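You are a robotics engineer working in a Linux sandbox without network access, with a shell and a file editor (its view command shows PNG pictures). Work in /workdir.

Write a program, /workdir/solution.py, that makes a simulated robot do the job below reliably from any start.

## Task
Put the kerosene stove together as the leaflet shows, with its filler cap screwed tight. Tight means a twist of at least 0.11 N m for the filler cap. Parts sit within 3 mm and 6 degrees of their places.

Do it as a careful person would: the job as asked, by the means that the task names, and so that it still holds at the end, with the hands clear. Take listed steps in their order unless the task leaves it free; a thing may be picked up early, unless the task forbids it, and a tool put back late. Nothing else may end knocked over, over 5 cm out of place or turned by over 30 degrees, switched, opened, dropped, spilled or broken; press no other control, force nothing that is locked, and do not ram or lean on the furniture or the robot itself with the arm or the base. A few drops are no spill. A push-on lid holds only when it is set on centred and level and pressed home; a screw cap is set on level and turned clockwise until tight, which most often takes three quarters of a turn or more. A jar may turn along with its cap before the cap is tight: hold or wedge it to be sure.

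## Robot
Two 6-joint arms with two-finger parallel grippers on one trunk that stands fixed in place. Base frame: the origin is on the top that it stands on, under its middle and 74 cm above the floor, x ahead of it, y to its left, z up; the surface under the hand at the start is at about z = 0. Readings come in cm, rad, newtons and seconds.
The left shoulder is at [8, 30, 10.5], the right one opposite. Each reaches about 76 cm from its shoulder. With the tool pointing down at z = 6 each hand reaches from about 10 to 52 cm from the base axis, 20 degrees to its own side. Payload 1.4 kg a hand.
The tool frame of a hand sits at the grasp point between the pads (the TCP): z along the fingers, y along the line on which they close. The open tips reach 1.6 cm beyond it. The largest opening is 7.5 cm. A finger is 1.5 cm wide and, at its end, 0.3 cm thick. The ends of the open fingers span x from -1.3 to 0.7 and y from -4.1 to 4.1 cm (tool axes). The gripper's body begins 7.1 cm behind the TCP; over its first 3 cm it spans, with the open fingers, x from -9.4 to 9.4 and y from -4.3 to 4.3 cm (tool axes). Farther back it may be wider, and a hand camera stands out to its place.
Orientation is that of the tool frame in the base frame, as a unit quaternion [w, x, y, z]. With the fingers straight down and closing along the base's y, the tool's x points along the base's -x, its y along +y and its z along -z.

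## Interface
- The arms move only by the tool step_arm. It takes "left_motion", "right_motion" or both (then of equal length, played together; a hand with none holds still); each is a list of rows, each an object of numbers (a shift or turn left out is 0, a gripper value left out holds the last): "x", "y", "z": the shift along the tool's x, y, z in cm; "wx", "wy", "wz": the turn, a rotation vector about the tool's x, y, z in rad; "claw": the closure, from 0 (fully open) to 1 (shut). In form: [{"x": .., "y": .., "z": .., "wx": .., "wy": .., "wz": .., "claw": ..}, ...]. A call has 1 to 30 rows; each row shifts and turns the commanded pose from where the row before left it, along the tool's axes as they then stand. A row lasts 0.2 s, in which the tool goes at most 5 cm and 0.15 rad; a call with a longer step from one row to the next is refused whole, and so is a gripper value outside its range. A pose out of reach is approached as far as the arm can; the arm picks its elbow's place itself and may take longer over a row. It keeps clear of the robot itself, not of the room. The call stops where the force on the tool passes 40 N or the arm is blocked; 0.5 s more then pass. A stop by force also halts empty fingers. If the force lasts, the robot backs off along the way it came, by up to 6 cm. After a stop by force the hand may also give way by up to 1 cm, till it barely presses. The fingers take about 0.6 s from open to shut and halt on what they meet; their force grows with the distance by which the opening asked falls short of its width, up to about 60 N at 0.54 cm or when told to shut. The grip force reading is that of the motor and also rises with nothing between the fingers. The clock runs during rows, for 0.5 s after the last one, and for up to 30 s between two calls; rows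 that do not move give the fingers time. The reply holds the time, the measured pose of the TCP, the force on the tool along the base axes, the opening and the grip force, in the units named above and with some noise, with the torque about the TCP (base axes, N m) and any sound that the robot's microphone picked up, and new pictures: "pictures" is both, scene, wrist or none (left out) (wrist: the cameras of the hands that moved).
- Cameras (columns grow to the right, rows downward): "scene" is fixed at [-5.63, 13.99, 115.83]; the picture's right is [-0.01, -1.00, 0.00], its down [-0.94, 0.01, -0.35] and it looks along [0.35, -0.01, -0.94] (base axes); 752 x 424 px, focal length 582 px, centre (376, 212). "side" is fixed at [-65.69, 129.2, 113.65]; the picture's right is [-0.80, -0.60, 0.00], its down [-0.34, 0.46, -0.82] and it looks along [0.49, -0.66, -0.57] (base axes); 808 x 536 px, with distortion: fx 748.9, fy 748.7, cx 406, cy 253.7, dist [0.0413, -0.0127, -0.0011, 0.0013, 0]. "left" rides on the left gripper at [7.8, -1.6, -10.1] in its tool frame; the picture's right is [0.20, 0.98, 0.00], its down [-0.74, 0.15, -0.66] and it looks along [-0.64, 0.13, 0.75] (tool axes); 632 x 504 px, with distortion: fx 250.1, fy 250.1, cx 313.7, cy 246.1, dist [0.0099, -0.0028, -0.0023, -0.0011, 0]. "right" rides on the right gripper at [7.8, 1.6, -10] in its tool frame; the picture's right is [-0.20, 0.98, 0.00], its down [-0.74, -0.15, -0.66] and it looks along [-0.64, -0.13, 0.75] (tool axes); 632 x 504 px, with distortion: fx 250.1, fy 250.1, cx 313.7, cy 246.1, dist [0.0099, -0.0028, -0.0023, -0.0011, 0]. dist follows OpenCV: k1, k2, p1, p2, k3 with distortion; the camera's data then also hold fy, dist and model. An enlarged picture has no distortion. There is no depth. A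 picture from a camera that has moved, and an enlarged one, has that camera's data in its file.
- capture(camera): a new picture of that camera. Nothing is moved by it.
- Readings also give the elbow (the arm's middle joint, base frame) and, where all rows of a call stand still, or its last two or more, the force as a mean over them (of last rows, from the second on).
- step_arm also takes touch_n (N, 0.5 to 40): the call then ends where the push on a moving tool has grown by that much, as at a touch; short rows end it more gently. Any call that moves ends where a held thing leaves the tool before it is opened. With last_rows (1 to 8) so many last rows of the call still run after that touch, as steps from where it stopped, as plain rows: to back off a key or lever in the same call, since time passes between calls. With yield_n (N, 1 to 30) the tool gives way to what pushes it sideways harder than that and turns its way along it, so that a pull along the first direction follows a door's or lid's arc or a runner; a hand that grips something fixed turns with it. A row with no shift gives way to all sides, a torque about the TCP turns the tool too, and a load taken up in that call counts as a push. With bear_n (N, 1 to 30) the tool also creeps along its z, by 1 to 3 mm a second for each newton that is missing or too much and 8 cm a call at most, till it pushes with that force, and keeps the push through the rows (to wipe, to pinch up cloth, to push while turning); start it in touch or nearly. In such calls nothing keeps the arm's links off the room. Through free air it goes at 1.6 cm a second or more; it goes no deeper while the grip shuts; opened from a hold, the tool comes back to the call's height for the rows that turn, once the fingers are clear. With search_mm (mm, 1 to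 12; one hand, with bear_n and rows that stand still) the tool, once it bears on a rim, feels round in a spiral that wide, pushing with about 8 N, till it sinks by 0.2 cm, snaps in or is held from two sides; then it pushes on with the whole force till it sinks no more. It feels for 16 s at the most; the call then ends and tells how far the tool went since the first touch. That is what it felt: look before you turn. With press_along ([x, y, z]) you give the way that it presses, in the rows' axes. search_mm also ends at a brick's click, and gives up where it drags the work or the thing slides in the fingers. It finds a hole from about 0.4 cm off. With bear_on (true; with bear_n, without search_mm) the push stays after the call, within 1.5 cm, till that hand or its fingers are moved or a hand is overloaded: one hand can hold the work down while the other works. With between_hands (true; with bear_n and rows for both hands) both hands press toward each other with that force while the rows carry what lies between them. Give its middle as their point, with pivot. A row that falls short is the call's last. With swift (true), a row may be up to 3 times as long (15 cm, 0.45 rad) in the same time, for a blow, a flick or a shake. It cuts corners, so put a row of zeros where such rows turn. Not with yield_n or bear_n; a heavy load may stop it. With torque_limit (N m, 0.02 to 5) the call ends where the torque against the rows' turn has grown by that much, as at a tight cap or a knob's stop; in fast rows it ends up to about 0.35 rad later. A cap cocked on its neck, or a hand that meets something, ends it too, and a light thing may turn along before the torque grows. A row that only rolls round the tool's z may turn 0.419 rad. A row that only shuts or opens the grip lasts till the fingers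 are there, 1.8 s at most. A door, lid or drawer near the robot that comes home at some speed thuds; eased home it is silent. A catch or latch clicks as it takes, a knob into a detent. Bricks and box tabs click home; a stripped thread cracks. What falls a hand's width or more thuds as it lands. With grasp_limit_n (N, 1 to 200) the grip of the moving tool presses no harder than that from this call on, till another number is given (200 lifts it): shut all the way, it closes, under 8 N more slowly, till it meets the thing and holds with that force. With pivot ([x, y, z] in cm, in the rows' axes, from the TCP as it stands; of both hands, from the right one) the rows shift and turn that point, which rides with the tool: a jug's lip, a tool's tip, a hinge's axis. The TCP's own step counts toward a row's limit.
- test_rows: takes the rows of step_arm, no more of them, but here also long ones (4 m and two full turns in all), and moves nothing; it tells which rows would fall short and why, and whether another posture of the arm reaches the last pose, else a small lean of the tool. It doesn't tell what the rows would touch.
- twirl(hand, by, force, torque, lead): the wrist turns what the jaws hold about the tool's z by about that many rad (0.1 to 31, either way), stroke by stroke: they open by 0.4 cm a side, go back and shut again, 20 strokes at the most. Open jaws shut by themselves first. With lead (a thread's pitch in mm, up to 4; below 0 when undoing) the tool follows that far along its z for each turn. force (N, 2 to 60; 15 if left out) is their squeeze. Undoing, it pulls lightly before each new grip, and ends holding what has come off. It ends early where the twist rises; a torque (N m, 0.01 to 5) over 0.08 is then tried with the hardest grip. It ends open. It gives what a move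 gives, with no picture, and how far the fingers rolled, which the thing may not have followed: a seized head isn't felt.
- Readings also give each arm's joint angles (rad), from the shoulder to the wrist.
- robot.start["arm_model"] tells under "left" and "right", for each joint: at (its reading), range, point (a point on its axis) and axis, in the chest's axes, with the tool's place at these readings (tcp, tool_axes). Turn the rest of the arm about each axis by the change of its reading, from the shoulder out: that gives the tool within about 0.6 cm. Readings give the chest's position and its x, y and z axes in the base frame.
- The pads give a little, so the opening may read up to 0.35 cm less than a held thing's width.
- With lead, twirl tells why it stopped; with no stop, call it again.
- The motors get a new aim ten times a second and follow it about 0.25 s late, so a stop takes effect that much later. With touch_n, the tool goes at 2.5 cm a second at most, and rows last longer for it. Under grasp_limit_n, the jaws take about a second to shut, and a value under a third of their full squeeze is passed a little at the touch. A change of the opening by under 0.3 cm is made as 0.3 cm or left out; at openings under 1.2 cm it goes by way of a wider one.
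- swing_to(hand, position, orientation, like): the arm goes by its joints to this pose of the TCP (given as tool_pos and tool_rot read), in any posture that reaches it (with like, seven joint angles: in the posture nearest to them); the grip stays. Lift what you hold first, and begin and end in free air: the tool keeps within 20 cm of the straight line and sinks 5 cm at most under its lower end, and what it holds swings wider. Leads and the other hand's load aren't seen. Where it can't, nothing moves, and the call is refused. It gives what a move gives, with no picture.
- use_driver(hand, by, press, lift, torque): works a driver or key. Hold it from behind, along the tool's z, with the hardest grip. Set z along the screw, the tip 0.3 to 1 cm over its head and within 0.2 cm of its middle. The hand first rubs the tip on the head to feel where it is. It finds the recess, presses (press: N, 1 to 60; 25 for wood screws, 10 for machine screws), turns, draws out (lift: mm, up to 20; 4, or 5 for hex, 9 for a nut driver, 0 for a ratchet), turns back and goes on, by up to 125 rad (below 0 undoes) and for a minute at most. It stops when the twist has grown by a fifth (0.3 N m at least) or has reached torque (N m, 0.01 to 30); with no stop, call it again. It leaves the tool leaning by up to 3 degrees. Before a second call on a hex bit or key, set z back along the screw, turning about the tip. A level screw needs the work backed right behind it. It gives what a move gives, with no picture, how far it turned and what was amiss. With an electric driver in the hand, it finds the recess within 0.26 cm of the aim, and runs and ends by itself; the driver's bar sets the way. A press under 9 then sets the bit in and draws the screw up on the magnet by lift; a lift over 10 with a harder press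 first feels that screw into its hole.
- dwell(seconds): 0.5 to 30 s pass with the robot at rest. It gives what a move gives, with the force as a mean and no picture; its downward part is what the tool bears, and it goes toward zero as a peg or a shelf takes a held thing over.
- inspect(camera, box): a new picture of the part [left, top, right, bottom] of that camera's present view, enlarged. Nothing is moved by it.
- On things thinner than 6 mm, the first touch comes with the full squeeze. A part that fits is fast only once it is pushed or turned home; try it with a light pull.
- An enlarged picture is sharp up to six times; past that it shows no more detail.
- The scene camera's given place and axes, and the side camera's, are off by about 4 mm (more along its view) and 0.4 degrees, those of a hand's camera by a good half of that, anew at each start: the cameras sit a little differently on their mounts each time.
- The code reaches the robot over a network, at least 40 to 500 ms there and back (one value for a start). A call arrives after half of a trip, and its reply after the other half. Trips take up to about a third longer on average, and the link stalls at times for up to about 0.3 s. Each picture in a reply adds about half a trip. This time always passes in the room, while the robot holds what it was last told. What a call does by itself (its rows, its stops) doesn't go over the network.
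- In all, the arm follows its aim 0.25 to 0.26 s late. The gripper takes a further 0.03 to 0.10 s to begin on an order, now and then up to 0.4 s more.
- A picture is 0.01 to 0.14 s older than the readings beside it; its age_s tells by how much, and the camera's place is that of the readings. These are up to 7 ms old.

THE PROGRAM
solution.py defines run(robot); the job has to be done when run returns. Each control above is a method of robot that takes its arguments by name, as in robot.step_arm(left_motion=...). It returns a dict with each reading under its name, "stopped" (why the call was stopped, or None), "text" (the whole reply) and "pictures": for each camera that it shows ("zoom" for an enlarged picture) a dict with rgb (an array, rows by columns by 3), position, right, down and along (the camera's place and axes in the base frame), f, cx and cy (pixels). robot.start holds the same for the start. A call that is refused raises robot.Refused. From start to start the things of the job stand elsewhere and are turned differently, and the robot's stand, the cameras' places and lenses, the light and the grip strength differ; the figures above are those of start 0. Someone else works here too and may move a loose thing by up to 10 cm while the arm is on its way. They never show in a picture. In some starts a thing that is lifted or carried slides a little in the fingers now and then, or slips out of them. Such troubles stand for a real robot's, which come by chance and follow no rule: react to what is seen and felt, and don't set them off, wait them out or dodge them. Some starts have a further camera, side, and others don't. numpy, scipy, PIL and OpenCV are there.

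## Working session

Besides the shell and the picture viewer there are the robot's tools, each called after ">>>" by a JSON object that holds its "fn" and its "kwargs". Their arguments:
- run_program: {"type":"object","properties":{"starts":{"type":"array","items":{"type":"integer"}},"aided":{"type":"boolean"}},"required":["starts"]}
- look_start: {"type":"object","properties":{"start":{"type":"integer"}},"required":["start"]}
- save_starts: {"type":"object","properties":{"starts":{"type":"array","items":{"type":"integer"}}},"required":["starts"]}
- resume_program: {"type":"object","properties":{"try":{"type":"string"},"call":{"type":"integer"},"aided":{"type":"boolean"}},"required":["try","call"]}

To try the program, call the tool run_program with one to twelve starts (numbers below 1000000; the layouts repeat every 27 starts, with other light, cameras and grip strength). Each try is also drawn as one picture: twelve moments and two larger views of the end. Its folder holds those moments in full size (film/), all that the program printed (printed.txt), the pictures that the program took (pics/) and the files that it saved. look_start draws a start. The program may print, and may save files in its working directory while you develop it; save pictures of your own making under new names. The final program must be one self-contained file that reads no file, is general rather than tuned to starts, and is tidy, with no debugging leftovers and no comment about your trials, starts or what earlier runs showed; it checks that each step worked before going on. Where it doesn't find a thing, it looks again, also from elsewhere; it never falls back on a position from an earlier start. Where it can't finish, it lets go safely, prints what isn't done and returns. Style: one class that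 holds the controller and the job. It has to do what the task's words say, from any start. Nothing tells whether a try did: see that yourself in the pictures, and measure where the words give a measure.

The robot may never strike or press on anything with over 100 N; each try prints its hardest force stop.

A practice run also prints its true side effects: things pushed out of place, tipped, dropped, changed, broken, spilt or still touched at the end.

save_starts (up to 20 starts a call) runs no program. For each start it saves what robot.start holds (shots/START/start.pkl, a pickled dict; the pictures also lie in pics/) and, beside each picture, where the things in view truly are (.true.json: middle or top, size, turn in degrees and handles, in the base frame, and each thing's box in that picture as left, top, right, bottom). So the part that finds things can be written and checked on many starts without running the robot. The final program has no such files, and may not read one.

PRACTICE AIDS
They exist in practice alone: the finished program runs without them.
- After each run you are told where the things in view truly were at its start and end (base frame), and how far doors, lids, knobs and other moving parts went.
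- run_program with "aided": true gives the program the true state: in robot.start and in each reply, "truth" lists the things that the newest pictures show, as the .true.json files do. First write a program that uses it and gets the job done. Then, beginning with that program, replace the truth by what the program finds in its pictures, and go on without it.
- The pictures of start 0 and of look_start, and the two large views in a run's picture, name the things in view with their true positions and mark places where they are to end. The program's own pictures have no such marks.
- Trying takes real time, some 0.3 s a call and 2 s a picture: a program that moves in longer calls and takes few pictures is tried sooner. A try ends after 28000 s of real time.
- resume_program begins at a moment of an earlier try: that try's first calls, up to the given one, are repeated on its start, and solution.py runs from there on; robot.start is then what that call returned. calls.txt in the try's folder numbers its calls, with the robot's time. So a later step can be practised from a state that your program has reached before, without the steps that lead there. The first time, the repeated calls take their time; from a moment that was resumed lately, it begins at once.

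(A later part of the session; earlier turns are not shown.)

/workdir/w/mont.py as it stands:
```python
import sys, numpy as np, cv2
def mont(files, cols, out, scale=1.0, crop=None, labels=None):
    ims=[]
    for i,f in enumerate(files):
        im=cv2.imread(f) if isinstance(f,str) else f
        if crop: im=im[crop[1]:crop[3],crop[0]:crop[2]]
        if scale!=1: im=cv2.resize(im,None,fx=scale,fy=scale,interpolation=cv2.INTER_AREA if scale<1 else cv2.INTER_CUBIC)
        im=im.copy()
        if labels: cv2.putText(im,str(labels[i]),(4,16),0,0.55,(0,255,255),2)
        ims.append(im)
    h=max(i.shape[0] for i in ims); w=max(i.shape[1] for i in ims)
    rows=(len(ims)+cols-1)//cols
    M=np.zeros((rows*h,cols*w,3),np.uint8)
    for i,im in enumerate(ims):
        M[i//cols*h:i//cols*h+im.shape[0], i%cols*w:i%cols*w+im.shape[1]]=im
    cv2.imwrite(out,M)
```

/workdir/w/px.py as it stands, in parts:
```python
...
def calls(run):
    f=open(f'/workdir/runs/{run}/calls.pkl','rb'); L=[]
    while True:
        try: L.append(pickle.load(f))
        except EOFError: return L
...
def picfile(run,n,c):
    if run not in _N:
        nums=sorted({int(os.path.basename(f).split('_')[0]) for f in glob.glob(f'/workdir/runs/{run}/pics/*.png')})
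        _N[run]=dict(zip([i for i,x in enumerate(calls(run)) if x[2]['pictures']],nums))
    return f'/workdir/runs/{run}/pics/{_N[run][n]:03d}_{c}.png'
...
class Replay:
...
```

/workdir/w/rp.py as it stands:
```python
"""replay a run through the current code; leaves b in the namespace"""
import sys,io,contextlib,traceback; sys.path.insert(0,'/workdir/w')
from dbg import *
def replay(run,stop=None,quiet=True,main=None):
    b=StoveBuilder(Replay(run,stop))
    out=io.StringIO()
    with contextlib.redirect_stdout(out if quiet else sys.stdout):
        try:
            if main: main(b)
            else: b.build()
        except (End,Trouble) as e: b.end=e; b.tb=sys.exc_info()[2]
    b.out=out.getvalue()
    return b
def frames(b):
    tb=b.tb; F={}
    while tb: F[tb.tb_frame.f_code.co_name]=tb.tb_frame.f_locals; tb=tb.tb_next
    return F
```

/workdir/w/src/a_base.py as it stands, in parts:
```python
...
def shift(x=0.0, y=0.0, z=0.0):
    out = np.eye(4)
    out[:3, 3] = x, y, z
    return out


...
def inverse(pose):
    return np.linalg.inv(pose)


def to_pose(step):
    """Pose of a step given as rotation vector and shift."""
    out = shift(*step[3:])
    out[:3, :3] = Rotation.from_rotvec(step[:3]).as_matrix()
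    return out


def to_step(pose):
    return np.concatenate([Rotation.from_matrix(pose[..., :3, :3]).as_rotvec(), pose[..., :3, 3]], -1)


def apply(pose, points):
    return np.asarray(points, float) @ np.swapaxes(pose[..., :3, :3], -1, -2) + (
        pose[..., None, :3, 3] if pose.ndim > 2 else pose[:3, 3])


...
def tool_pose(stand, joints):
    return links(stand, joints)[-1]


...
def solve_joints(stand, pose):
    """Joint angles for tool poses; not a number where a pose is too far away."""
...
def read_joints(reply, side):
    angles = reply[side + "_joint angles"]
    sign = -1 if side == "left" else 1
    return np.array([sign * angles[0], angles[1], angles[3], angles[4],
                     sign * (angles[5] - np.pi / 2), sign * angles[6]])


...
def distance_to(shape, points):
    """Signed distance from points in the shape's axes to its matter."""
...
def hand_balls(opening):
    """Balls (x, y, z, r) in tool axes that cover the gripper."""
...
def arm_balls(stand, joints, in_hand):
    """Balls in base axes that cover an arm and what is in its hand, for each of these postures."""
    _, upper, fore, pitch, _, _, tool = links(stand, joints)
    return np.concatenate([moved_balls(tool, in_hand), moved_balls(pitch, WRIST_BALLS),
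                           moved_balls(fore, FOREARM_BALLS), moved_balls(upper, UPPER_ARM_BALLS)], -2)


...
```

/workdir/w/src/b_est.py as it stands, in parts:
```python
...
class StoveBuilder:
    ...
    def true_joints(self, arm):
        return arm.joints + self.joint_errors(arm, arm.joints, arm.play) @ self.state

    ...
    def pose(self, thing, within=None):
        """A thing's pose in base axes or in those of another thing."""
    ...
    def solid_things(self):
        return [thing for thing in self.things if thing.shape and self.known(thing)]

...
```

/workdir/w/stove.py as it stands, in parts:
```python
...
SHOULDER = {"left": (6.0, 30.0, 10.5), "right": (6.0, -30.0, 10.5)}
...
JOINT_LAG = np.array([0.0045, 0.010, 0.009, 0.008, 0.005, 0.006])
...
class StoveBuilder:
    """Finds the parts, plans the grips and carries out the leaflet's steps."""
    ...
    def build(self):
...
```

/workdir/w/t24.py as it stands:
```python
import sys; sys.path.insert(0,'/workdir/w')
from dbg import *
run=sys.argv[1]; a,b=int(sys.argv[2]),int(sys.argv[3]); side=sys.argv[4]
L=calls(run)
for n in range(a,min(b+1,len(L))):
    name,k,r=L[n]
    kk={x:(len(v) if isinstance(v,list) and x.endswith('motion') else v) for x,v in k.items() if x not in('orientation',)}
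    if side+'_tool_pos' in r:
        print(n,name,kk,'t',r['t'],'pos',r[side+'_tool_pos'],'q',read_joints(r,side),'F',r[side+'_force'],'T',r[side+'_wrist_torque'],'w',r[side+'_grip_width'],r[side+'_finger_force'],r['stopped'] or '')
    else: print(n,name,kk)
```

```bash
cd /workdir; sed -n 189,214p runs/012_start11/log.txt | cut -c1-170; python3 w/t24.py 012_start11 186 199 right | cut -c1-230; sed -n 207,236p runs/012_start17/log.txt | cut -c1-170;  python3 w/t24.py 012_start17 195 203 right | cut -c1-230
```

```text
[174] ===== wide sleeve right 3.74 tilt 0.85 w 0.3 t 308.4 
[178] fingers 0.94 2.8 [ 0.04 -0.02 -0.02  0.44  1.3  -0.65]
[178]   see tank False share 0.49 shown 0.29 sur 13 [-0.02 -0.25 -0.3  17.62 26.26 -7.21]
[180] fingers 0.84 1.56 [ 0.03 -0.02  0.01  0.23  0.06 -0.  ]
[180]   see plate True share 0.64 shown 0.59 sur 5 [ -0.3   -0.33  -0.17  22.39 -23.94   8.75]
[180]   see tank False share 0.52 shown 0.39 sur 16 [-0.06 -0.01  0.15  1.45  5.33  0.88]
[182] fingers 0.57 1.78 [ 0.01 -0.02  0.01  0.19  0.01  0.23]
[182]   see tank False share 0.55 shown 0.36 sur 9 [-0.21 -0.05  0.02  3.7   1.19 -2.19]
[184] fingers 0.94 0.99 [ 0.02 -0.02 -0.   -0.15 -0.02 -0.11]
[184]   see tank True share 0.57 shown 0.43 sur 12 [-0.05 -0.04  0.    2.93  6.46 -1.1 ]
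[186] fingers 0.83 1.3 [ 0.02 -0.02  0.    0.07  0.04  0.15]
[186]   see tank True share 0.57 shown 0.33 sur 11 [-0.23 -0.11  0.02  4.18 -5.4  -1.78]
[186] errors [-1.08  0.52 -1.66 -1.73 -5.36 -0.49  0.56  0.32  1.85  0.29  0.15  0.05] [ -0.04  -0.06  -0.   -13.5   -2.36   2.94] [ 0.06  0.01  0.02 -1.36  0.94  1.09]
[186] ===== wide sleeve right 3.09 tilt 0.85 w 0.3 t 336.9 
[188]   see wide sleeve True share 0.63 shown 0.76 sur 16 [-0.03  0.   -0.02  8.09 -4.07  5.09]
[188]   see wide sleeve True share 0.78 shown 0.81 sur 27 [ 0.07  0.06  0.13  1.58 -0.53 -0.05]
[189]   miss [-0.05  0.18  0.   -0.98 -2.19 -4.91]
[190]   miss [-0.01  0.06  0.06  0.34 -0.87 -1.29]
[191]   miss [ 0.01  0.08  0.07  0.17 -0.25 -1.55]
[192]   miss [ 0.05  0.03  0.1   0.46  0.62 -0.66]
[193] width 0.34 59.8 astray [-0.1   0.04 -0.03  0.31  0.72  0.65]
[194] lifted 1.5 0.91 [1.0, -1.4, -4.9] [-0.06, -0.07, 0.01]
TROUBLE the right arm fell short
[197] RAISE a place is out of the right arm's reach
[211]   check tank 0.5 0.8 9.54
[211]   check plate 0.85 1.0 13.63
186 capture {'camera': 'right'}
187 step_arm {'right_motion': 20} t 342.2 pos [31.09, -36.92, 12.44] q [-0.244 -0.661  2.457  0.503  0.043  0.017] F [1.7, 0.3, 2.4] T [0.01, 0.1, 0.05] w 2.21 0.1 
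188 capture {'camera': 'right'}
189 step_arm {'right_motion': 5} t 344.4 pos [32.14, -37.51, 9.19] q [-0.269 -0.588  2.557  0.333  0.016 -0.007] F [-1.2, 0.8, 1.2] T [0.03, 0.08, 0.01] w 2.21 0.1 
190 step_arm {'right_motion': 2} t 345.5 pos [32.0, -37.73, 8.83] q [-0.269 -0.581  2.562  0.332  0.029 -0.009] F [-0.1, 0.8, 1.8] T [0.07, 0.06, -0.05] w 2.21 0.0 
191 step_arm {'right_motion': 1} t 346.5 pos [32.0, -37.78, 8.83] q [-0.271 -0.581  2.562  0.33   0.029 -0.01 ] F [-1.5, 1.1, 1.5] T [0.06, 0.01, -0.04] w 2.21 0.0 
192 step_arm {'right_motion': 1} t 347.4 pos [31.97, -37.81, 8.76] q [-0.269 -0.578  2.562  0.33   0.035 -0.012] F [0.5, -0.1, 1.6] T [0.07, 0.07, 0.02] w 2.21 0.1 
193 step_arm {'right_motion': 1} t 348.5 pos [32.03, -37.85, 8.72] q [-0.269 -0.576  2.566  0.323  0.036 -0.016] F [-0.8, 0.8, 1.7] T [0.02, 0.13, 0.01] w 0.34 59.8 
194 step_arm {'right_motion': 3} t 349.8 pos [31.49, -37.75, 9.77] q [-0.265 -0.592  2.515  0.412  0.043 -0.019] F [1.0, -1.4, -4.9] T [-0.06, -0.07, 0.01] w 0.34 59.7 
195 step_arm {'right_motion': 20} t 354.6 pos [39.22, 10.03, 27.24] q [0.904 0.574 0.648 1.091 0.087 0.028] F [-2.1, -3.4, -4.4] T [-0.04, -0.08, 0.04] w 0.34 60.2 
196 capture {'camera': 'right'}
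197 step_arm {'right_motion': 1} t 356.4 pos [39.14, 9.76, 27.06] q [0.902 0.572 0.651 1.101 0.089 0.026] F [-1.6, -2.8, -2.5] T [-0.03, 0.03, -0.01] w 1.84 0.1 
198 swing_to {'hand': 'right', 'position': [39.15054965756698, 9.775754273696517, 27.054626586302113]} t 357.3 pos [39.14, 9.71, 27.13] q [0.902 0.572 0.646 1.107 0.089 0.024] F [0.9, 2.2, 2.1] T [-0.02, 0.0, -0.05] w 1.84 0.1 
199 capture {'camera': 'right'}
[195] ===== wide sleeve right 3.82 tilt 0.85 w 0.3 t 362.1 
[199] fingers 0.94 4.39 [ 0.05 -0.03 -0.01  1.76  0.63 -3.49]
[199]   see tank True share 0.68 shown 0.28 sur 8 [ 0.48  0.18  0.27 -6.48 16.59 13.81]
TROUBLE the right arm fell short
[202] RAISE a place is out of the right arm's reach
[216]   check tank 0.62 0.79 4.28
[216]   check plate 0.9 1.0 4.09
[216]   check wide sleeve 0.66 1.0 4.86
[216]   check narrow sleeve 0.93 1.0 1.04
[216]   check spreader 0.88 1.0 0.03
[216]   check wick rack 0.59 0.95 3.37
[216]   check leg rack 0.75 0.93 2.76
[216]   check support 0.81 1.0 0.23
[216]   check support 0.83 1.0 0.09
[216]   check support 0.7 1.0 0.35
[216] ===== wide sleeve right 3.83 tilt 0.85 w 0.3 t 394.7 
[219] fingers 0.94 0.97 [ 0.03 -0.02 -0.    0.03  0.02 -0.06]
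[219]   see tank True share 0.65 shown 0.30 sur 2 [-0.    0.04  0.04 -1.14 -1.36  1.72]
[221] fingers 0.84 2.65 [ 0.02 -0.03  0.01  0.23  0.11 -0.03]
[221]   see tank True share 0.72 shown 0.30 sur 12 [-0.03 -0.28 -0.02  5.23 -3.29 -5.74]
[223] fingers 0.56 2.9 [-0.01 -0.02  0.01  0.17 -0.23 -0.13]
[223]   see tank True share 0.59 shown 0.38 sur 5 [ 0.02  0.11 -0.05 -2.81 -1.29  2.3 ]
[223]   see leg rack True share 0.70 shown 0.51 sur 3 [-0.01  0.02  0.02 -0.18  1.05 -0.62]
[223] errors [-1.02  1.31 -0.32  1.41 -1.78  3.75  0.29  1.01  2.19  0.31  0.04  0.1 ] [-0.04 -0.07 -0.   -0.49 -0.3   4.41] [ 0.06  0.02  0.03 -0.56 -0.09  3.91]
[223] ===== wide sleeve right 3.13 tilt 0.85 w 0.3 t 417.9 
[225]   see wide sleeve False share 0.88 shown 0.76 sur 42 [ -0.     0.02  -0.    -3.43 -12.26  -0.07]
[225]   see wide sleeve False share 0.88 shown 0.76 sur 42 [ -0.     0.02  -0.    -3.43 -12.26  -0.07]
TROUBLE the wide sleeve is not where it was
[241]   check tank 0.62 0.79 4.01
[241]   check plate 0.9 1.0 4.11
195 capture {'camera': 'left'}
196 step_arm {'left_motion': 28} t 369.5 pos [-19.23, -55.65, 23.64] q [-2.347  0.091  1.319  1.201  0.005  0.005] F [0.4, -0.4, 0.6] T [0.02, -0.01, -0.03] w 7.5 0.1 
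197 step_arm {'right_motion': 17} t 373.9 pos [37.97, -48.63, 25.78] q [-0.524 -0.033  1.445  1.005  0.017  0.04 ] F [-1.1, 0.3, -1.2] T [0.02, -0.04, 0.01] w 5.99 0.0 
198 step_arm {'right_motion': 16} t 378.1 pos [24.28, 3.24, 28.34] q [ 1.079 -0.141  1.553  0.812  0.031  0.033] F [1.9, 1.6, 3.0] T [-0.04, 0.1, 0.02] w 5.99 0.1 
199 capture {'camera': 'right'}
200 step_arm {'right_motion': 9} t 381.6 pos [35.98, 5.68, 26.55] q [ 0.672  0.501  0.785  1.311 -0.794 -0.991] F [-7.5, -3.1, -5.3] T [-0.05, -0.09, -0.13] w 4.0 0.0 
201 capture {'camera': 'right'}
202 step_arm {'right_motion': 1} t 383.5 pos [36.08, 5.66, 26.45] q [ 0.668  0.506  0.778  1.316 -0.798 -0.997] F [-4.7, -1.5, -4.5] T [-0.03, -0.01, -0.03] w 5.49 0.1 
203 swing_to {'hand': 'right', 'position': [36.09795512148544, 5.648215170381836, 26.46783344043256]} t 384.7 pos [36.03, 5.69, 26.48] q [ 0.67   0.506  0.777  1.318 -0.798 -0.997] F [0.5, -0.1, 1.2] T [0.01, 0.0, 0.0] w 5.49 0.0 
```

```bash
cd /workdir; cat > w/t25.py <<'E'
from rp import *
run,stop,side=sys.argv[1],int(sys.argv[2]),sys.argv[3]
L=calls(run)
b=replay(run,stop+1)
arm=[a for a in b.arms if a.side==side][0]
print('cmd',arm.command,'meas',arm.joints,'bias',arm.bias,'lag',arm.lag)
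print(L[stop][2]['text'])
print(tool_pose(arm.stand,arm.command)[:3,3],tool_pose(arm.stand,arm.joints)[:3,3])
print('leaflet',to_step(b.pose(b.leaflet)),'tank',to_step(b.pose(b.tank)))
for t in b.solid_things():
    if t.kind!='arm' and t is not arm.held:
        bl=arm_balls(b.pose(arm.foot),b.true_joints(arm),hand_balls(arm.opening))
        d=(distance_to(t.shape,apply(inverse(b.pose(t)),bl[:,:3]))-bl[:,3]).min()
        if d<6: print(t.kind,round(d,1))
E
cd w; python3 t25.py 012_start11 195 right; python3 t25.py 012_start17 200 right
```

```text
cmd [0.894 0.539 0.732 1.03  0.064 0.033] meas [0.904 0.574 0.648 1.091 0.087 0.028] bias [-0.015  0.004  0.015 -0.015 -0.004 -0.015] lag [0.007 0.011 0.007 0.004 0.006 0.01 ]
t: 354.6
left_tool_pos: [-20.67, 55.61, 24.52]
left_tool_rot: [-0.098, 0.887, -0.367, -0.261]
left_force: [1.2, -0.9, -1.9]
left_wrist_torque: [0.03, 0.0, -0.05]
left_grip_width: 1.29
left_finger_force: 0.0
left_joint angles: [-2.37, 0.106, 0.0, 1.278, 1.19, 1.581, -0.016]
left_elbow: [2.48, 33.41, 36.8]
right_tool_pos: [39.22, 10.03, 27.24]
right_tool_rot: [0.377, -0.371, 0.836, 0.145]
right_force: [-2.1, -3.4, -4.4]
right_wrist_torque: [-0.04, -0.08, 0.04]
right_grip_width: 0.34
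right_finger_force: 60.2
right_joint angles: [0.904, 0.574, 0.0, 0.648, 1.091, 1.658, 0.028]
right_elbow: [16.09, -17.2, 32.69]
right joints allow a turn about the tool's z of: [1.92, -2.094]
chest position: [-0.01, -0.0, 10.5]
chest axes: [[1.0, 0.0, 0.0], [0.0, 1.0, 0.0], [0.0, 0.0, 1.0]]
[39.375 10.073 26.822] [39.21  10.057 27.243]
leaflet [ 0.     0.     0.021 59.94  25.901  0.   ] tank [-0.001 -0.    -1.509 34.079 14.81   0.013]
cmd [ 0.67   0.475  0.862  1.283 -0.805 -1.003] meas [ 0.672  0.501  0.785  1.311 -0.794 -0.991] bias [ 0.005 -0.005  0.003  0.004  0.002 -0.002] lag [0.007 0.012 0.011 0.006 0.006 0.005]
t: 381.6
left_tool_pos: [-20.2, 56.48, 24.2]
left_tool_rot: [-0.108, 0.889, -0.369, -0.249]
left_force: [2.5, -2.6, -3.6]
left_wrist_torque: [0.07, 0.06, -0.05]
left_grip_width: 1.32
left_finger_force: 0.1
left_joint angles: [-2.354, 0.131, 0.0, 1.258, 1.203, 1.562, 0.003]
left_elbow: [2.2, 33.8, 36.7]
right_tool_pos: [35.98, 5.68, 26.55]
right_tool_rot: [-0.305, 0.726, -0.521, -0.328]
right_force: [-7.5, -3.1, -5.3]
right_wrist_torque: [-0.05, -0.09, -0.13]
right_grip_width: 4.0
right_finger_force: 0.0
right_joint angles: [0.672, 0.501, 0.0, 0.785, 1.311, 0.777, -0.991]
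right_elbow: [17.5, -20.91, 33.68]
right joints allow a turn about the tool's z of: [3.142, -1.047]
chest position: [-0.01, 0.0, 10.5]
chest axes: [[1.0, 0.0, 0.0], [0.0, 1.0, 0.0], [0.0, 0.0, 1.0]]
[35.605  5.451 25.592] [35.972  5.7   26.498]
leaflet [ 0.     0.     0.067 58.638 14.851  0.   ] tank [-0.001  0.001 -1.552 32.006 17.042 -0.004]
```

```bash
cd /workdir/w; cat > t26.py <<'E'
from dbg import *
def rowpose(r): return to_pose(np.array([r.get(k,0.) for k in("wx","wy","wz","x","y","z")]))
for run in sorted(os.listdir('../runs')):
    if not run.startswith('012'): continue
    L=calls(run)
    for side in('left','right'):
        st=shift(*SHOULDER[side]); seg=None; segs=[]
        for n,(name,k,r) in enumerate(L):
            if name=='swing_to' and k['hand']==side:
                P=shift(*k['position']); P[:3,:3]=Rotation.from_quat(np.roll(k['orientation'],-1)).as_matrix()
                seg=dict(n=n,req=P,meas=tool_pose(st,read_joints(r,side)),C=P,rows=[]); segs.append(seg)
            elif name=='step_arm' and seg is not None and side+'_motion' in k:
                if r['stopped'] or 'out of reach' in r['text'] or 'bear_n' in k: seg=None; continue
                qs=[solve_joints(st,seg['C'])]
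                for row in k[side+'_motion']:
                    seg['C']=seg['C']@rowpose(row); qs.append(solve_joints(st,seg['C']))
                d=np.diff(qs,axis=0); sg=np.array([np.sign(d[abs(d[:,j])>1e-3,j][-1]) if (abs(d[:,j])>1e-3).any() else 0 for j in range(6)])
                if len(d)>=3: seg['rows'].append((seg['C'],read_joints(r,side),sg))
        for s in segs:
            if len(s['rows'])<6: continue
            out=[]
            for D in (np.eye(4),s['meas']@inverse(s['req'])):
                R=np.array([q-solve_joints(st,D@C)+sg*JOINT_LAG for C,q,sg in s['rows']])
                out.append(np.sqrt(np.nanmean(R**2,0))*1e3)
            print(run,side,s['n'],len(s['rows']),'req',out[0].round(0),'meas',out[1].round(0),'D',(to_step(inverse(s['req'])@s['meas'])*[1e3,1e3,1e3,10,10,10]).round(0))
E
python3 t26.py | head -50
```

```text
012_start11 left 2 19 req [4. 5. 3. 8. 6. 5.] meas [ 9.  9. 38.  9.  6.  7.] D [-1. 20.  2.  6.  1.  1.]
012_start11 left 95 40 req [4. 5. 6. 9. 5. 5.] meas [4. 5. 6. 9. 5. 6.] D [ 2. -0.  2. -0. -0. -0.]
012_start11 left 355 6 req [3. 6. 6. 4. 3. 3.] meas [4. 7. 5. 4. 4. 3.] D [ 2. -3.  2. -1. -1. -1.]
012_start11 right 4 10 req [17. 19. 45. 28. 11. 12.] meas [ 4.  6.  8. 12.  6.  4.] D [-4. 14. -2.  5. -1.  1.]
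012_start16 left 2 55 req [ 6.  4.  5. 10. 11.  5.] meas [29.  6. 32.  7. 20. 20.] D [ 5. 27.  3.  7.  1.  3.]
012_start16 left 100 43 req [3. 4. 7. 7. 5. 6.] meas [4. 5. 7. 8. 5. 6.] D [ 3. -2. -2. -0. -0. -0.]
012_start16 left 273 6 req [ 4.  6. 10.  3.  3.  4.] meas [ 4.  7. 11.  3.  3.  4.] D [ 0. -0.  0. -0. -0. -0.]
012_start16 left 333 6 req [ 2. 10.  8. 11.  6.  3.] meas [ 2. 10.  8. 11.  6.  3.] D [-0. -1. -0. -0.  0. -0.]
012_start17 left 2 56 req [6. 4. 8. 7. 8. 5.] meas [ 4.  8. 22.  6. 11.  7.] D [-4. 18.  1.  6. -0.  2.]
012_start17 left 103 44 req [ 6.  9. 11. 10.  9.  7.] meas [ 7. 10. 12. 11.  9.  7.] D [ 2. -1.  0.  0. -1. -0.]
012_start17 right 203 8 req [3. 4. 8. 8. 6. 5.] meas [3. 4. 9. 9. 6. 6.] D [-2. -0. -1. -1.  1.  0.]
012_start17 right 229 11 req [ 6.  8. 12. 12.  6.  5.] meas [ 6.  8. 11. 12.  7.  5.] D [ 0.  2. -0.  1. -0.  0.]
012_start18 right 4 55 req [3. 6. 5. 9. 9. 7.] meas [18. 10. 38. 12. 10. 21.] D [-5. 24.  1.  7. -0.  2.]
012_start18 right 101 43 req [3. 6. 5. 8. 6. 6.] meas [3. 6. 4. 9. 6. 6.] D [-0.  1.  1.  0. -0.  1.]
012_start18 right 264 6 req [2. 6. 5. 7. 3. 5.] meas [2. 7. 7. 8. 3. 4.] D [1. 1. 0. 0. 0. 0.]
012_start22 right 66 43 req [3. 8. 9. 8. 5. 5.] meas [4. 8. 9. 9. 6. 5.] D [ 2. -2. -2. -0. -0. -1.]
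012_start22 right 203 6 req [4. 4. 8. 8. 4. 4.] meas [3. 4. 8. 8. 2. 4.] D [-1. -2. -0. -0.  0. -1.]
012_start24 right 62 44 req [6. 6. 8. 7. 4. 8.] meas [6. 6. 8. 8. 5. 8.] D [-2. -1.  1. -0.  1. -0.]
012_start24 right 246 6 req [4. 7. 8. 8. 5. 5.] meas [4. 7. 9. 9. 5. 5.] D [ 0. -2.  0. -0. -0.  0.]
012_start24 right 268 6 req [ 2.  8.  6. 22. 13. 11.] meas [ 2.  8.  7. 22. 13. 11.] D [ 0. -1. -0. -1. -0. -0.]
012_start3 left 2 55 req [3. 6. 7. 5. 5. 8.] meas [39.  6. 18. 10.  7. 18.] D [10. 12. 13.  3.  0.  1.]
012_start3 left 102 45 req [ 5.  6. 10.  8.  7.  7.] meas [ 6.  6. 10.  9.  6.  8.] D [-1. -1. -0. -0.  0.  0.]
012_start5 right 4 43 req [3. 4. 4. 7. 7. 6.] meas [11.  6. 41. 15.  8. 13.] D [-1. 19. -4.  5. -0.  1.]
012_start5 right 117 42 req [4. 6. 5. 7. 5. 5.] meas [5. 6. 5. 7. 5. 5.] D [-0. -0. -2. -1. -0.  0.]
012_start5 right 229 6 req [3. 5. 5. 5. 5. 2.] meas [3. 5. 5. 5. 6. 3.] D [ 1.  2. -2.  0. -0.  0.]
```

```bash
cd /workdir; sed -n 301,320p runs/012_start22/log.txt | cut -c1-170; python3 w/t24.py 012_start22 276 283 right | cut -c1-230; ls runs; cat > w/t27.py <<'E'
from dbg import *
run=sys.argv[1]; ns=list(map(int,sys.argv[3:])); L=calls(run); fs=[]
for n in ns:
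    for c in L[n][2]['pictures']: fs.append((n,picfile(run,n,c)))
mont([f for _,f in fs],int(sys.argv[2]),'/tmp/m.png',labels=[n for n,_ in fs])
E
cd w; python3 - <<'E'
from dbg import *
L=calls('012_start22')
print([(n,L[n][0],L[n][1].get('camera')) for n in range(270,len(L)) if L[n][2]['pictures']])
E
```

```text
[272] ===== plate right 4.41 tilt 0.85 w 5.95 t 438.5 
[274]   see plate True share 0.73 shown 0.68 sur 17 [-0.    0.05  0.06 -1.34  3.04 -1.15]
[274]   see plate True share 0.73 shown 0.70 sur 4 [-0.01  0.03  0.    0.09  0.43 -0.21]
[275]   miss [ 0.    0.01 -0.   -1.24 -1.07 -2.27]
[276]   miss [ 0.02 -0.08 -0.02  0.62 -0.37  1.01]
[277] width 5.92 53.0 astray [ 0.07 -0.02 -0.04 -0.52 -0.61 -0.95]
[278] lifted 1.5 0.68 [-0.2, -1.0, -4.1] [0.1, -0.06, -0.05]
[279] TEXT step_arm  | stopped in row 14 (right hand): the held thing left the tool; the commanded pose is now the measured one
TROUBLE the right arm stopped: stopped in row 14 (right hand): the held thing left the tool; the commanded pose is now the measured one
[296]   check tank 0.61 0.5 20.4
[296]   check cap 0.79 1.0 0.04
[296]   check wick rack 0.51 0.97 5.86
[296]   check leg rack 0.67 1.0 1.74
[296]   check support 0.85 1.0 0.13
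[296]   check support 0.7 1.0 0.18
[296]   check support 0.73 1.0 0.42
[296]   find plate False
Traceback (most recent call last):
  File "solution.py", line 9, in run
    try: b.build()
276 step_arm {'right_motion': 1} t 447.9 pos [37.81, 23.43, 3.99] q [ 0.944  0.866  1.176  0.229 -0.464 -0.501] F [2.8, 2.1, 2.6] T [-0.07, -0.08, -0.09] w 7.49 0.0 
277 step_arm {'right_motion': 1} t 449.8 pos [37.86, 23.43, 3.98] q [ 0.944  0.866  1.176  0.229 -0.463 -0.504] F [0.8, 0.4, 1.5] T [-0.11, -0.2, -0.14] w 5.92 53.0 
278 step_arm {'right_motion': 3} t 451.3 pos [37.65, 22.98, 4.75] q [ 0.942  0.855  1.143  0.3   -0.461 -0.503] F [-0.2, -1.0, -4.1] T [0.1, -0.06, -0.05] w 5.92 53.3 
279 step_arm {'right_motion': 17} t 455.6 pos [33.45, 4.15, 27.97] q [1.031 0.162 1.237 0.923 0.473 0.398] F [0.0, 0.4, -0.1] T [0.0, 0.01, 0.0] w 0.0 37.6 stopped in row 14 (right hand): the held thing left the tool; the commande
280 capture {'camera': 'right'}
281 step_arm {'right_motion': 1} t 457.3 pos [33.44, 4.16, 27.97] q [1.033 0.162 1.237 0.923 0.471 0.398] F [-0.3, -1.1, -2.4] T [0.02, -0.02, 0.01] w 1.49 0.0 
282 step_arm {'right_motion': 4} t 458.9 pos [33.42, 4.23, 31.95] q [1.033 0.26  0.937 1.124 0.471 0.398] F [-0.6, -1.3, -2.2] T [0.07, -0.03, 0.01] w 1.49 0.0 
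283 swing_to {'hand': 'right', 'position': [33.432488426404824, 4.240829924219004, 31.89204787113274]} t 459.9 pos [33.43, 4.21, 31.95] q [1.033 0.26  0.937 1.124 0.471 0.396] F [-1.0, -2.9, -4.0] T [0.02, -0.02, 0.0] w 1.49 0.0 
003_start22
004_start22
005_start25
006_start15
006_start25
007_start10
008_start0
008_start10
008_start12
008_start19
008_start2
008_start20
008_start21
008_start23
008_start6
009_start12
009_start21
010_start0
010_start1
010_start11
010_start13
010_start14
010_start15
010_start3
010_start4
010_start5
010_start7
010_start8
010_start9
011_start11
011_start3
011_start5
012_start11
012_start16
012_start17
012_start18
012_start22
012_start24
012_start3
012_start5
[(272, 'capture', 'right'), (274, 'capture', 'right'), (280, 'capture', 'right'), (284, 'capture', 'right'), (287, 'capture', 'scene'), (288, 'inspect', 'scene'), (289, 'inspect', 'scene'), (290, 'inspect', 'scene'), (291, 'inspect', 'scene'), (292, 'inspect', 'scene'), (293, 'inspect', 'scene'), (294, 'inspect', 'scene'), (295, 'inspect', 'scene'), (296, 'inspect', 'scene')]
```

```bash
cd /workdir/w; python3 t27.py 012_start22 2 274 280 284 287; cat ../runs/012_start22/printed.txt | tail -20; ls ../runs/011_start3; python3 - <<'E'
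from dbg import *
L=calls('011_start3')
print([(n,L[n][0],L[n][1].get('camera'),L[n][2].get('stopped')) for n in range(len(L)-12,len(L))])
E
```

```text
EXCEPTION
calls.pkl
calls.txt
film
film.png
log.txt
pics
printed.txt
solution.py
[(102, 'step_arm', None, None), (103, 'step_arm', None, None), (104, 'step_arm', None, None), (105, 'step_arm', None, None), (106, 'capture', 'left', None), (107, 'step_arm', None, None), (108, 'capture', 'left', None), (109, 'step_arm', None, None), (110, 'step_arm', None, None), (111, 'step_arm', None, None), (112, 'step_arm', None, None), (113, 'step_arm', None, 'stopped in row 5 (left hand): the held thing left the tool; the commanded pose is now the measured one')]
```

View /tmp/m.png

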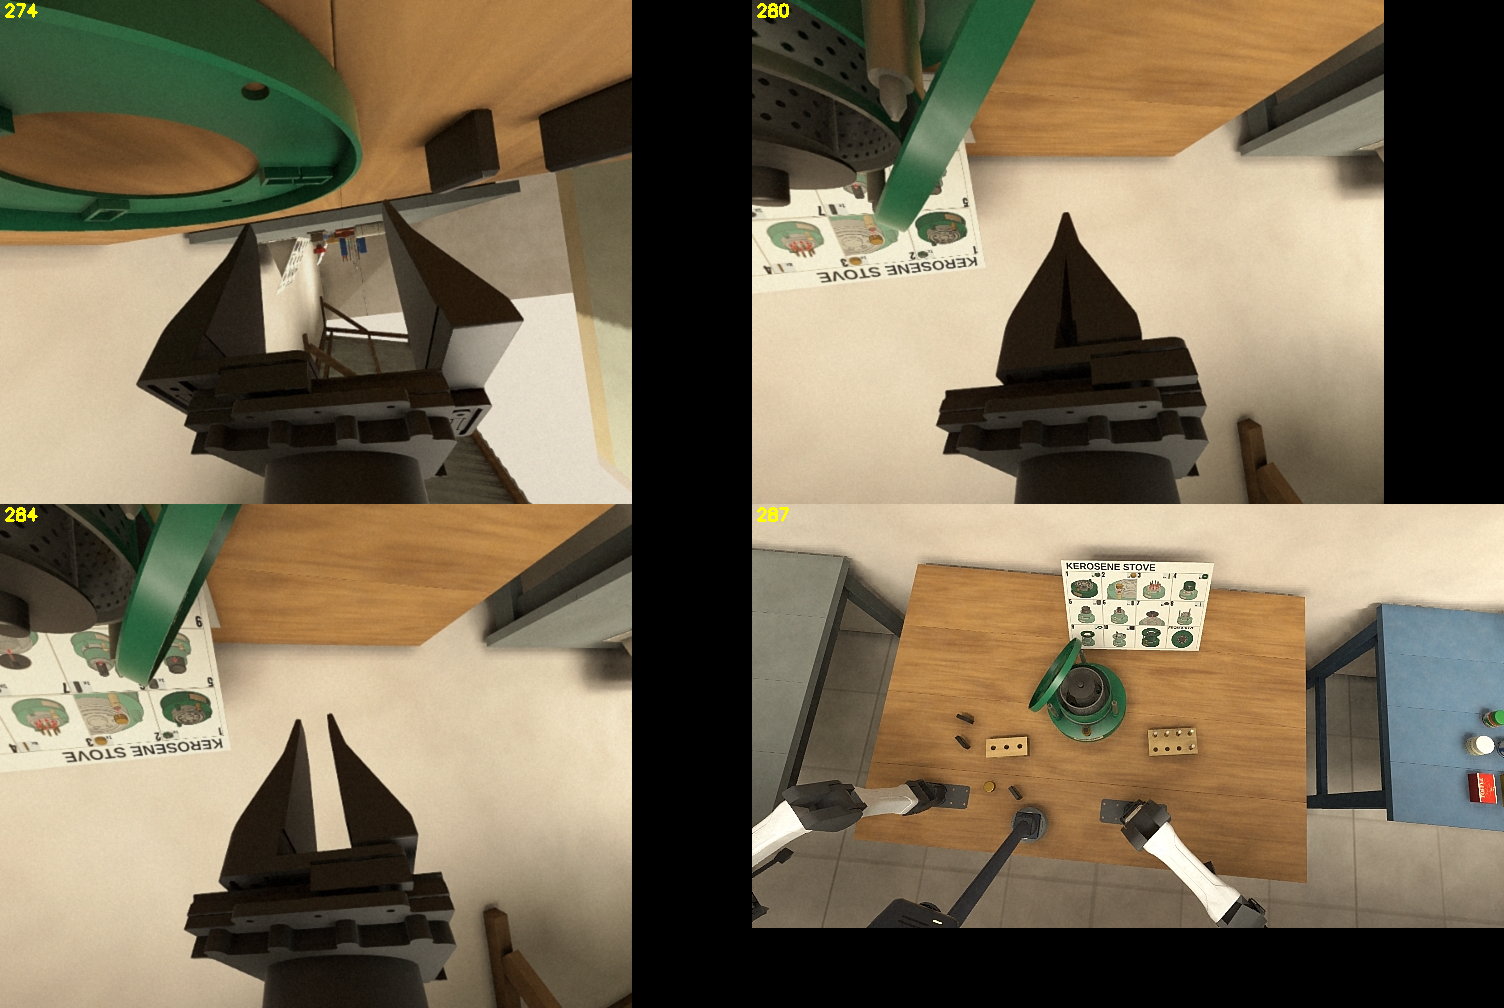

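View /workdir/runs/011_start3/film.png

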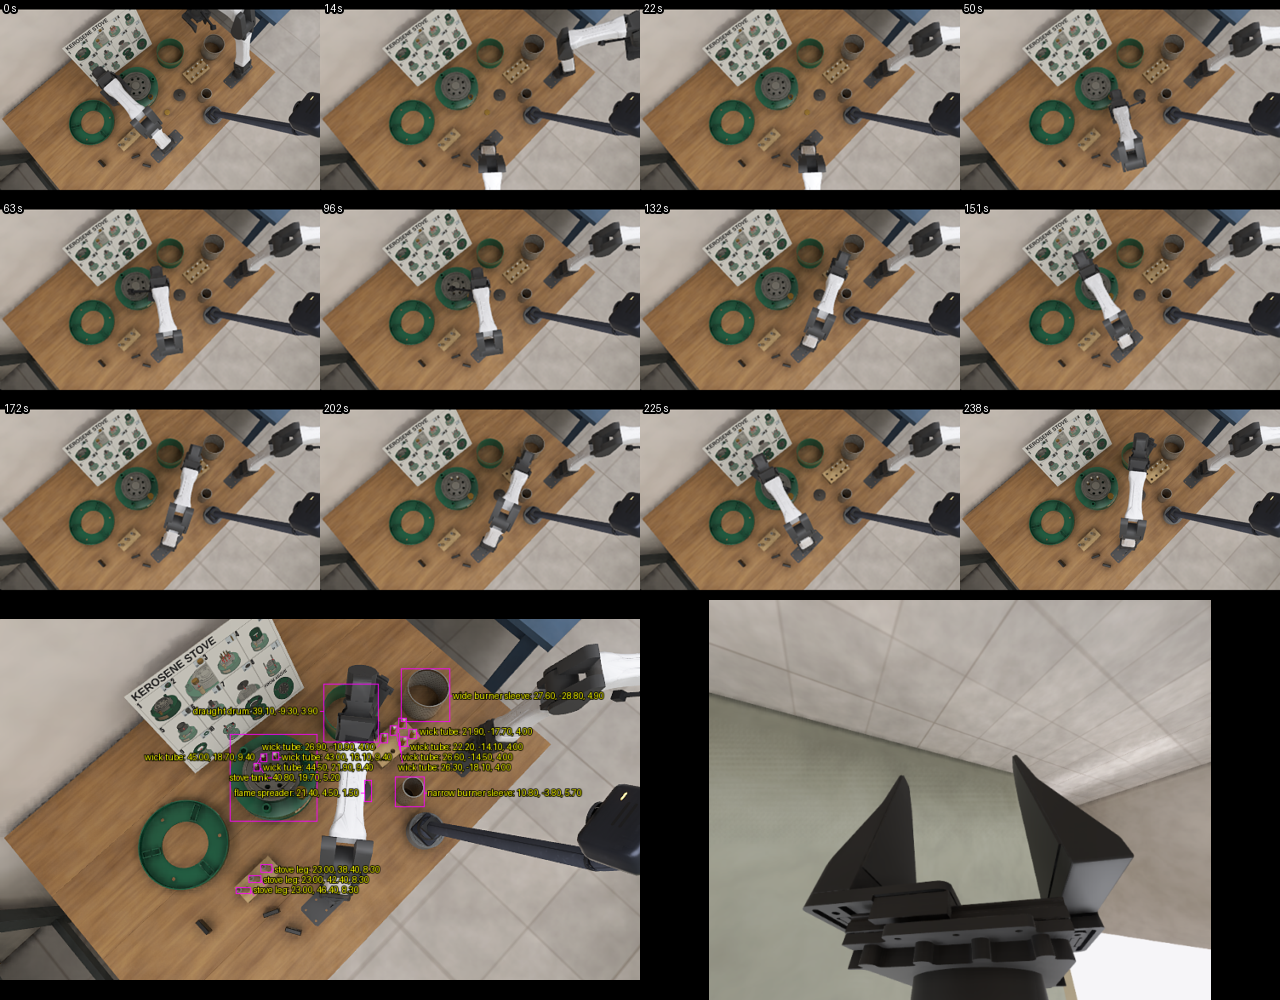

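```bash
cd /workdir; python3 w/t24.py 011_start3 107 113 left | cut -c1-230; tail -12 runs/011_start3/log.txt | cut -c1-200; grep -h -A0 "see plate\|width" runs/012_start{3,5,11,16,17,18,22,24}/log.txt | grep -A1 "width 5\.[7-9]\|width 6" | grep -v "^--" | cut -c1-140 | tail -30; sed -n 300,316p w/src/a_base.py
```

```text
107 step_arm {'left_motion': 15} t 229.4 pos [35.82, -9.43, 10.67] q [-0.871  0.494  1.353  0.714  0.245  0.335] F [-3.4, 4.4, -1.3] T [0.1, 0.0, 0.01] w 2.46 0.1 
108 capture {'camera': 'left'}
109 step_arm {'left_motion': 5} t 232.1 pos [35.65, -9.05, 6.64] q [-0.862  0.513  1.475  0.593  0.265  0.356] F [-0.4, -1.0, 2.4] T [0.08, 0.06, 0.07] w 2.46 0.1 
110 step_arm {'left_motion': 1} t 233.2 pos [35.69, -9.09, 6.66] q [-0.862  0.513  1.475  0.592  0.265  0.36 ] F [0.3, 0.2, 1.6] T [0.06, 0.01, 0.08] w 2.46 0.0 
111 step_arm {'left_motion': 1} t 234.5 pos [35.71, -9.13, 6.68] q [-0.862  0.513  1.475  0.59   0.269  0.363] F [-0.4, -0.7, 0.6] T [-0.06, 0.04, 0.05] w 0.28 56.1 
112 step_arm {'left_motion': 2} t 235.8 pos [35.25, -8.49, 7.46] q [-0.86   0.513  1.431  0.675  0.271  0.363] F [-1.6, 0.9, -4.1] T [-0.04, 0.07, 0.01] w 0.28 55.8 
113 step_arm {'left_motion': 16} t 238.2 pos [34.8, -7.54, 22.79] q [-0.852  0.192  1.422  0.663  0.279  0.361] F [0.1, 0.0, 1.1] T [-0.02, 0.02, 0.01] w 0.0 43.2 stopped in row 5 (left hand): the held thing left the tool; the com
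[102] dip [ 0.07 -0.21 -0.35 -0.61 -0.28 -3.08] F [-4.2, 0.3, 0.1]
[103] down [ 0.02  0.11 -0.05 -1.63 -0.1   1.63] F [1.3, 1.1, 1.3]
[106]   see wick tube True share 0.63 shown 0.66 sur 1 [-0.07 -0.02  0.   -0.13  0.14 -1.71]
[106] seated [-0.07 -0.02  0.   -0.07  0.04 -1.56]
[106] ===== drum left 2.22 tilt 0.65 t 224.7
[108]   see wick rack True share 0.57 shown 0.74 sur 21 [ 0.11  0.01 -0.06 -2.53  3.09  0.39]
[108]   see drum True share 0.72 shown 0.71 sur 31 [ 0.06  0.11 -0.18  0.67  0.69 -1.98]
[109]   miss [-0.01  0.01  0.    1.18 -1.2  -0.08]
[110]   miss [-0.    0.04  0.03  0.8  -0.95 -0.24]
[111] width 0.28 56.1 astray [ 0.02  0.01 -0.05 -0.74  0.54  0.87]
TROUBLE the left arm stopped: stopped in row 5 (left hand): the held thing left the tool; the commanded pose is now the measured one
cpu 14.220224865
[325] width 5.96 55.9 astray [-0.06 -0.01  0.   -0.41 -0.56 -0.51]
[324] width 5.96 60.1 astray [ 0.    0.02 -0.06 -1.15 -0.14  0.24]
[309] width 5.92 59.6 astray [ 0.02  0.08  0.08 -0.91  0.52 -0.31]
[300] width 5.92 51.0 astray [ 0.03 -0.   -0.02 -0.22  0.21  0.52]
[421] width 5.94 50.9 astray [-0.02  0.02 -0.01 -1.12  0.32  0.13]
[292] width 5.92 55.8 astray [-0.    0.04  0.04  0.48 -0.    0.05]
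[277] width 5.92 53.0 astray [ 0.07 -0.02 -0.04 -0.52 -0.61 -0.95]
[274] width 5.92 55.0 astray [ 0.04  0.04 -0.01  0.07 -0.84  0.56]
        + [(*at, 0.65, 8.62) for at in WICK_HOLES]
        + [(*at, r, z) for at in SOCKETS for r, z in ((1.13, SOCKET_TOP), (0.72, 9.05))],
        rods=[(*at, 1.13, 6.07, SOCKET_TOP) for at in SOCKETS + [FILLER]],
        solids=[(0, 0, 0, 12, 0, 6.07), (0, 0, 0, 8.04, 6, 8.6), (0, 0, 7.0, 7.1, 8.5, 9.41),
                (0, 0, 5.17, 5.27, 8.5, 9.38), (0, 0, 0, 2.18, 8.5, 9.64), (*FILLER, 0, 1.0, 6, NECK_TOP),
                (*FILLER, 0, 1.38, 9.1, 9.33)] + [(*at, 0, 1.13, 6, 9.02) for at in SOCKETS]),
    "plate": make_shape(
        rings=[(0, 0, 12.5, 2.1), (0, 0, 12.2, 2.1), (0, 0, 12.5, 0), (0, 0, 6.55, 0.5), (0, 0, 6.55, 0)]
        + [(*at, 0.5, 0.5) for at in SOCKETS],
        lines=[line for slot in SLOTS for half in ((2.26, 0.68), (2.56, 0.97)) for line in frame_lines(*half, 1.26, slot)],
        solids=[(0, 0, 12.2, 12.5, 0, 2.1), (0, 0, 6.55, 12.5, 0, 0.5)],
        boxes=[block(2.56, 0.97, 0.4, 1.26, slot) for slot in SLOTS], spacing=0.35),
    "drum": sleeve_shape(7.52, 7.8, 7.8),
    "wide sleeve": sleeve_shape(5.63, 5.92, 9.8),
    "narrow sleeve": sleeve_shape(2.53, 2.82, 11.4),
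    "spreader": make_shape(rings=[(0, 0, 3.58, 1.3), (0, 0, 0.79, 1.47), (0, 0, 0.7, 2.97)],
                           rods=[(0, 0, 0.79, 1.47, 2.8)],
```

```bash
cd /workdir/w; cat > t28.py <<'E'
from rp import *
import stove as S
# replay and record per move: commanded joints, measured joints, held kind, com
out=[]
for run in sorted(os.listdir('../runs')):
    if not run.startswith('012'): continue
    b=StoveBuilder(Replay(run)); rec=[]
    mv=b.move
    def move(arm,stretches,pace=0.85,opening=None,free=True,**o):
        q0=arm.joints.copy(); c0=arm.command.copy()
        try: mv(arm,stretches,pace,opening,free,**o)
        finally: pass
        last=np.vstack([q0]+[np.atleast_2d(s) for s in stretches]); d=np.diff(last,axis=0)
        # travel in the last direction
        tr=np.zeros(6)
        for j in range(6):
            for x in d[::-1,j]:
                if abs(x)<1e-5: continue
                if tr[j]*x<0: break
                tr[j]+=x
        com=apply(b.pose(arm.held,arm.hand),(0,0,arm.held.shape.height/2)) if arm.held else np.zeros(3)
        rec.append(dict(run=run,n=b.robot.n,side=arm.side,cmd=arm.command.copy(),q=arm.joints.copy(),q0=q0,c0=c0,want=last[-1],tr=tr,free=free,held=arm.held.kind if arm.held else '',com=com,text='out of reach' in b.reply['text'],F=b.reply[arm.side+'_force']))
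    b.move=move
    with contextlib.redirect_stdout(io.StringIO()):
        try: b.build()
        except BaseException as e: pass
    print(run,len(rec)); out+=rec
pickle.dump(out,open('moves.pkl','wb'))
E
time python3 t28.py
```

```text
012_start11 246
012_start16 249
012_start17 274
012_start18 242
012_start22 145
012_start24 156
012_start3 238
012_start5 242
real	2m57.111s
user	3m50.297s
sys	0m2.621s
```

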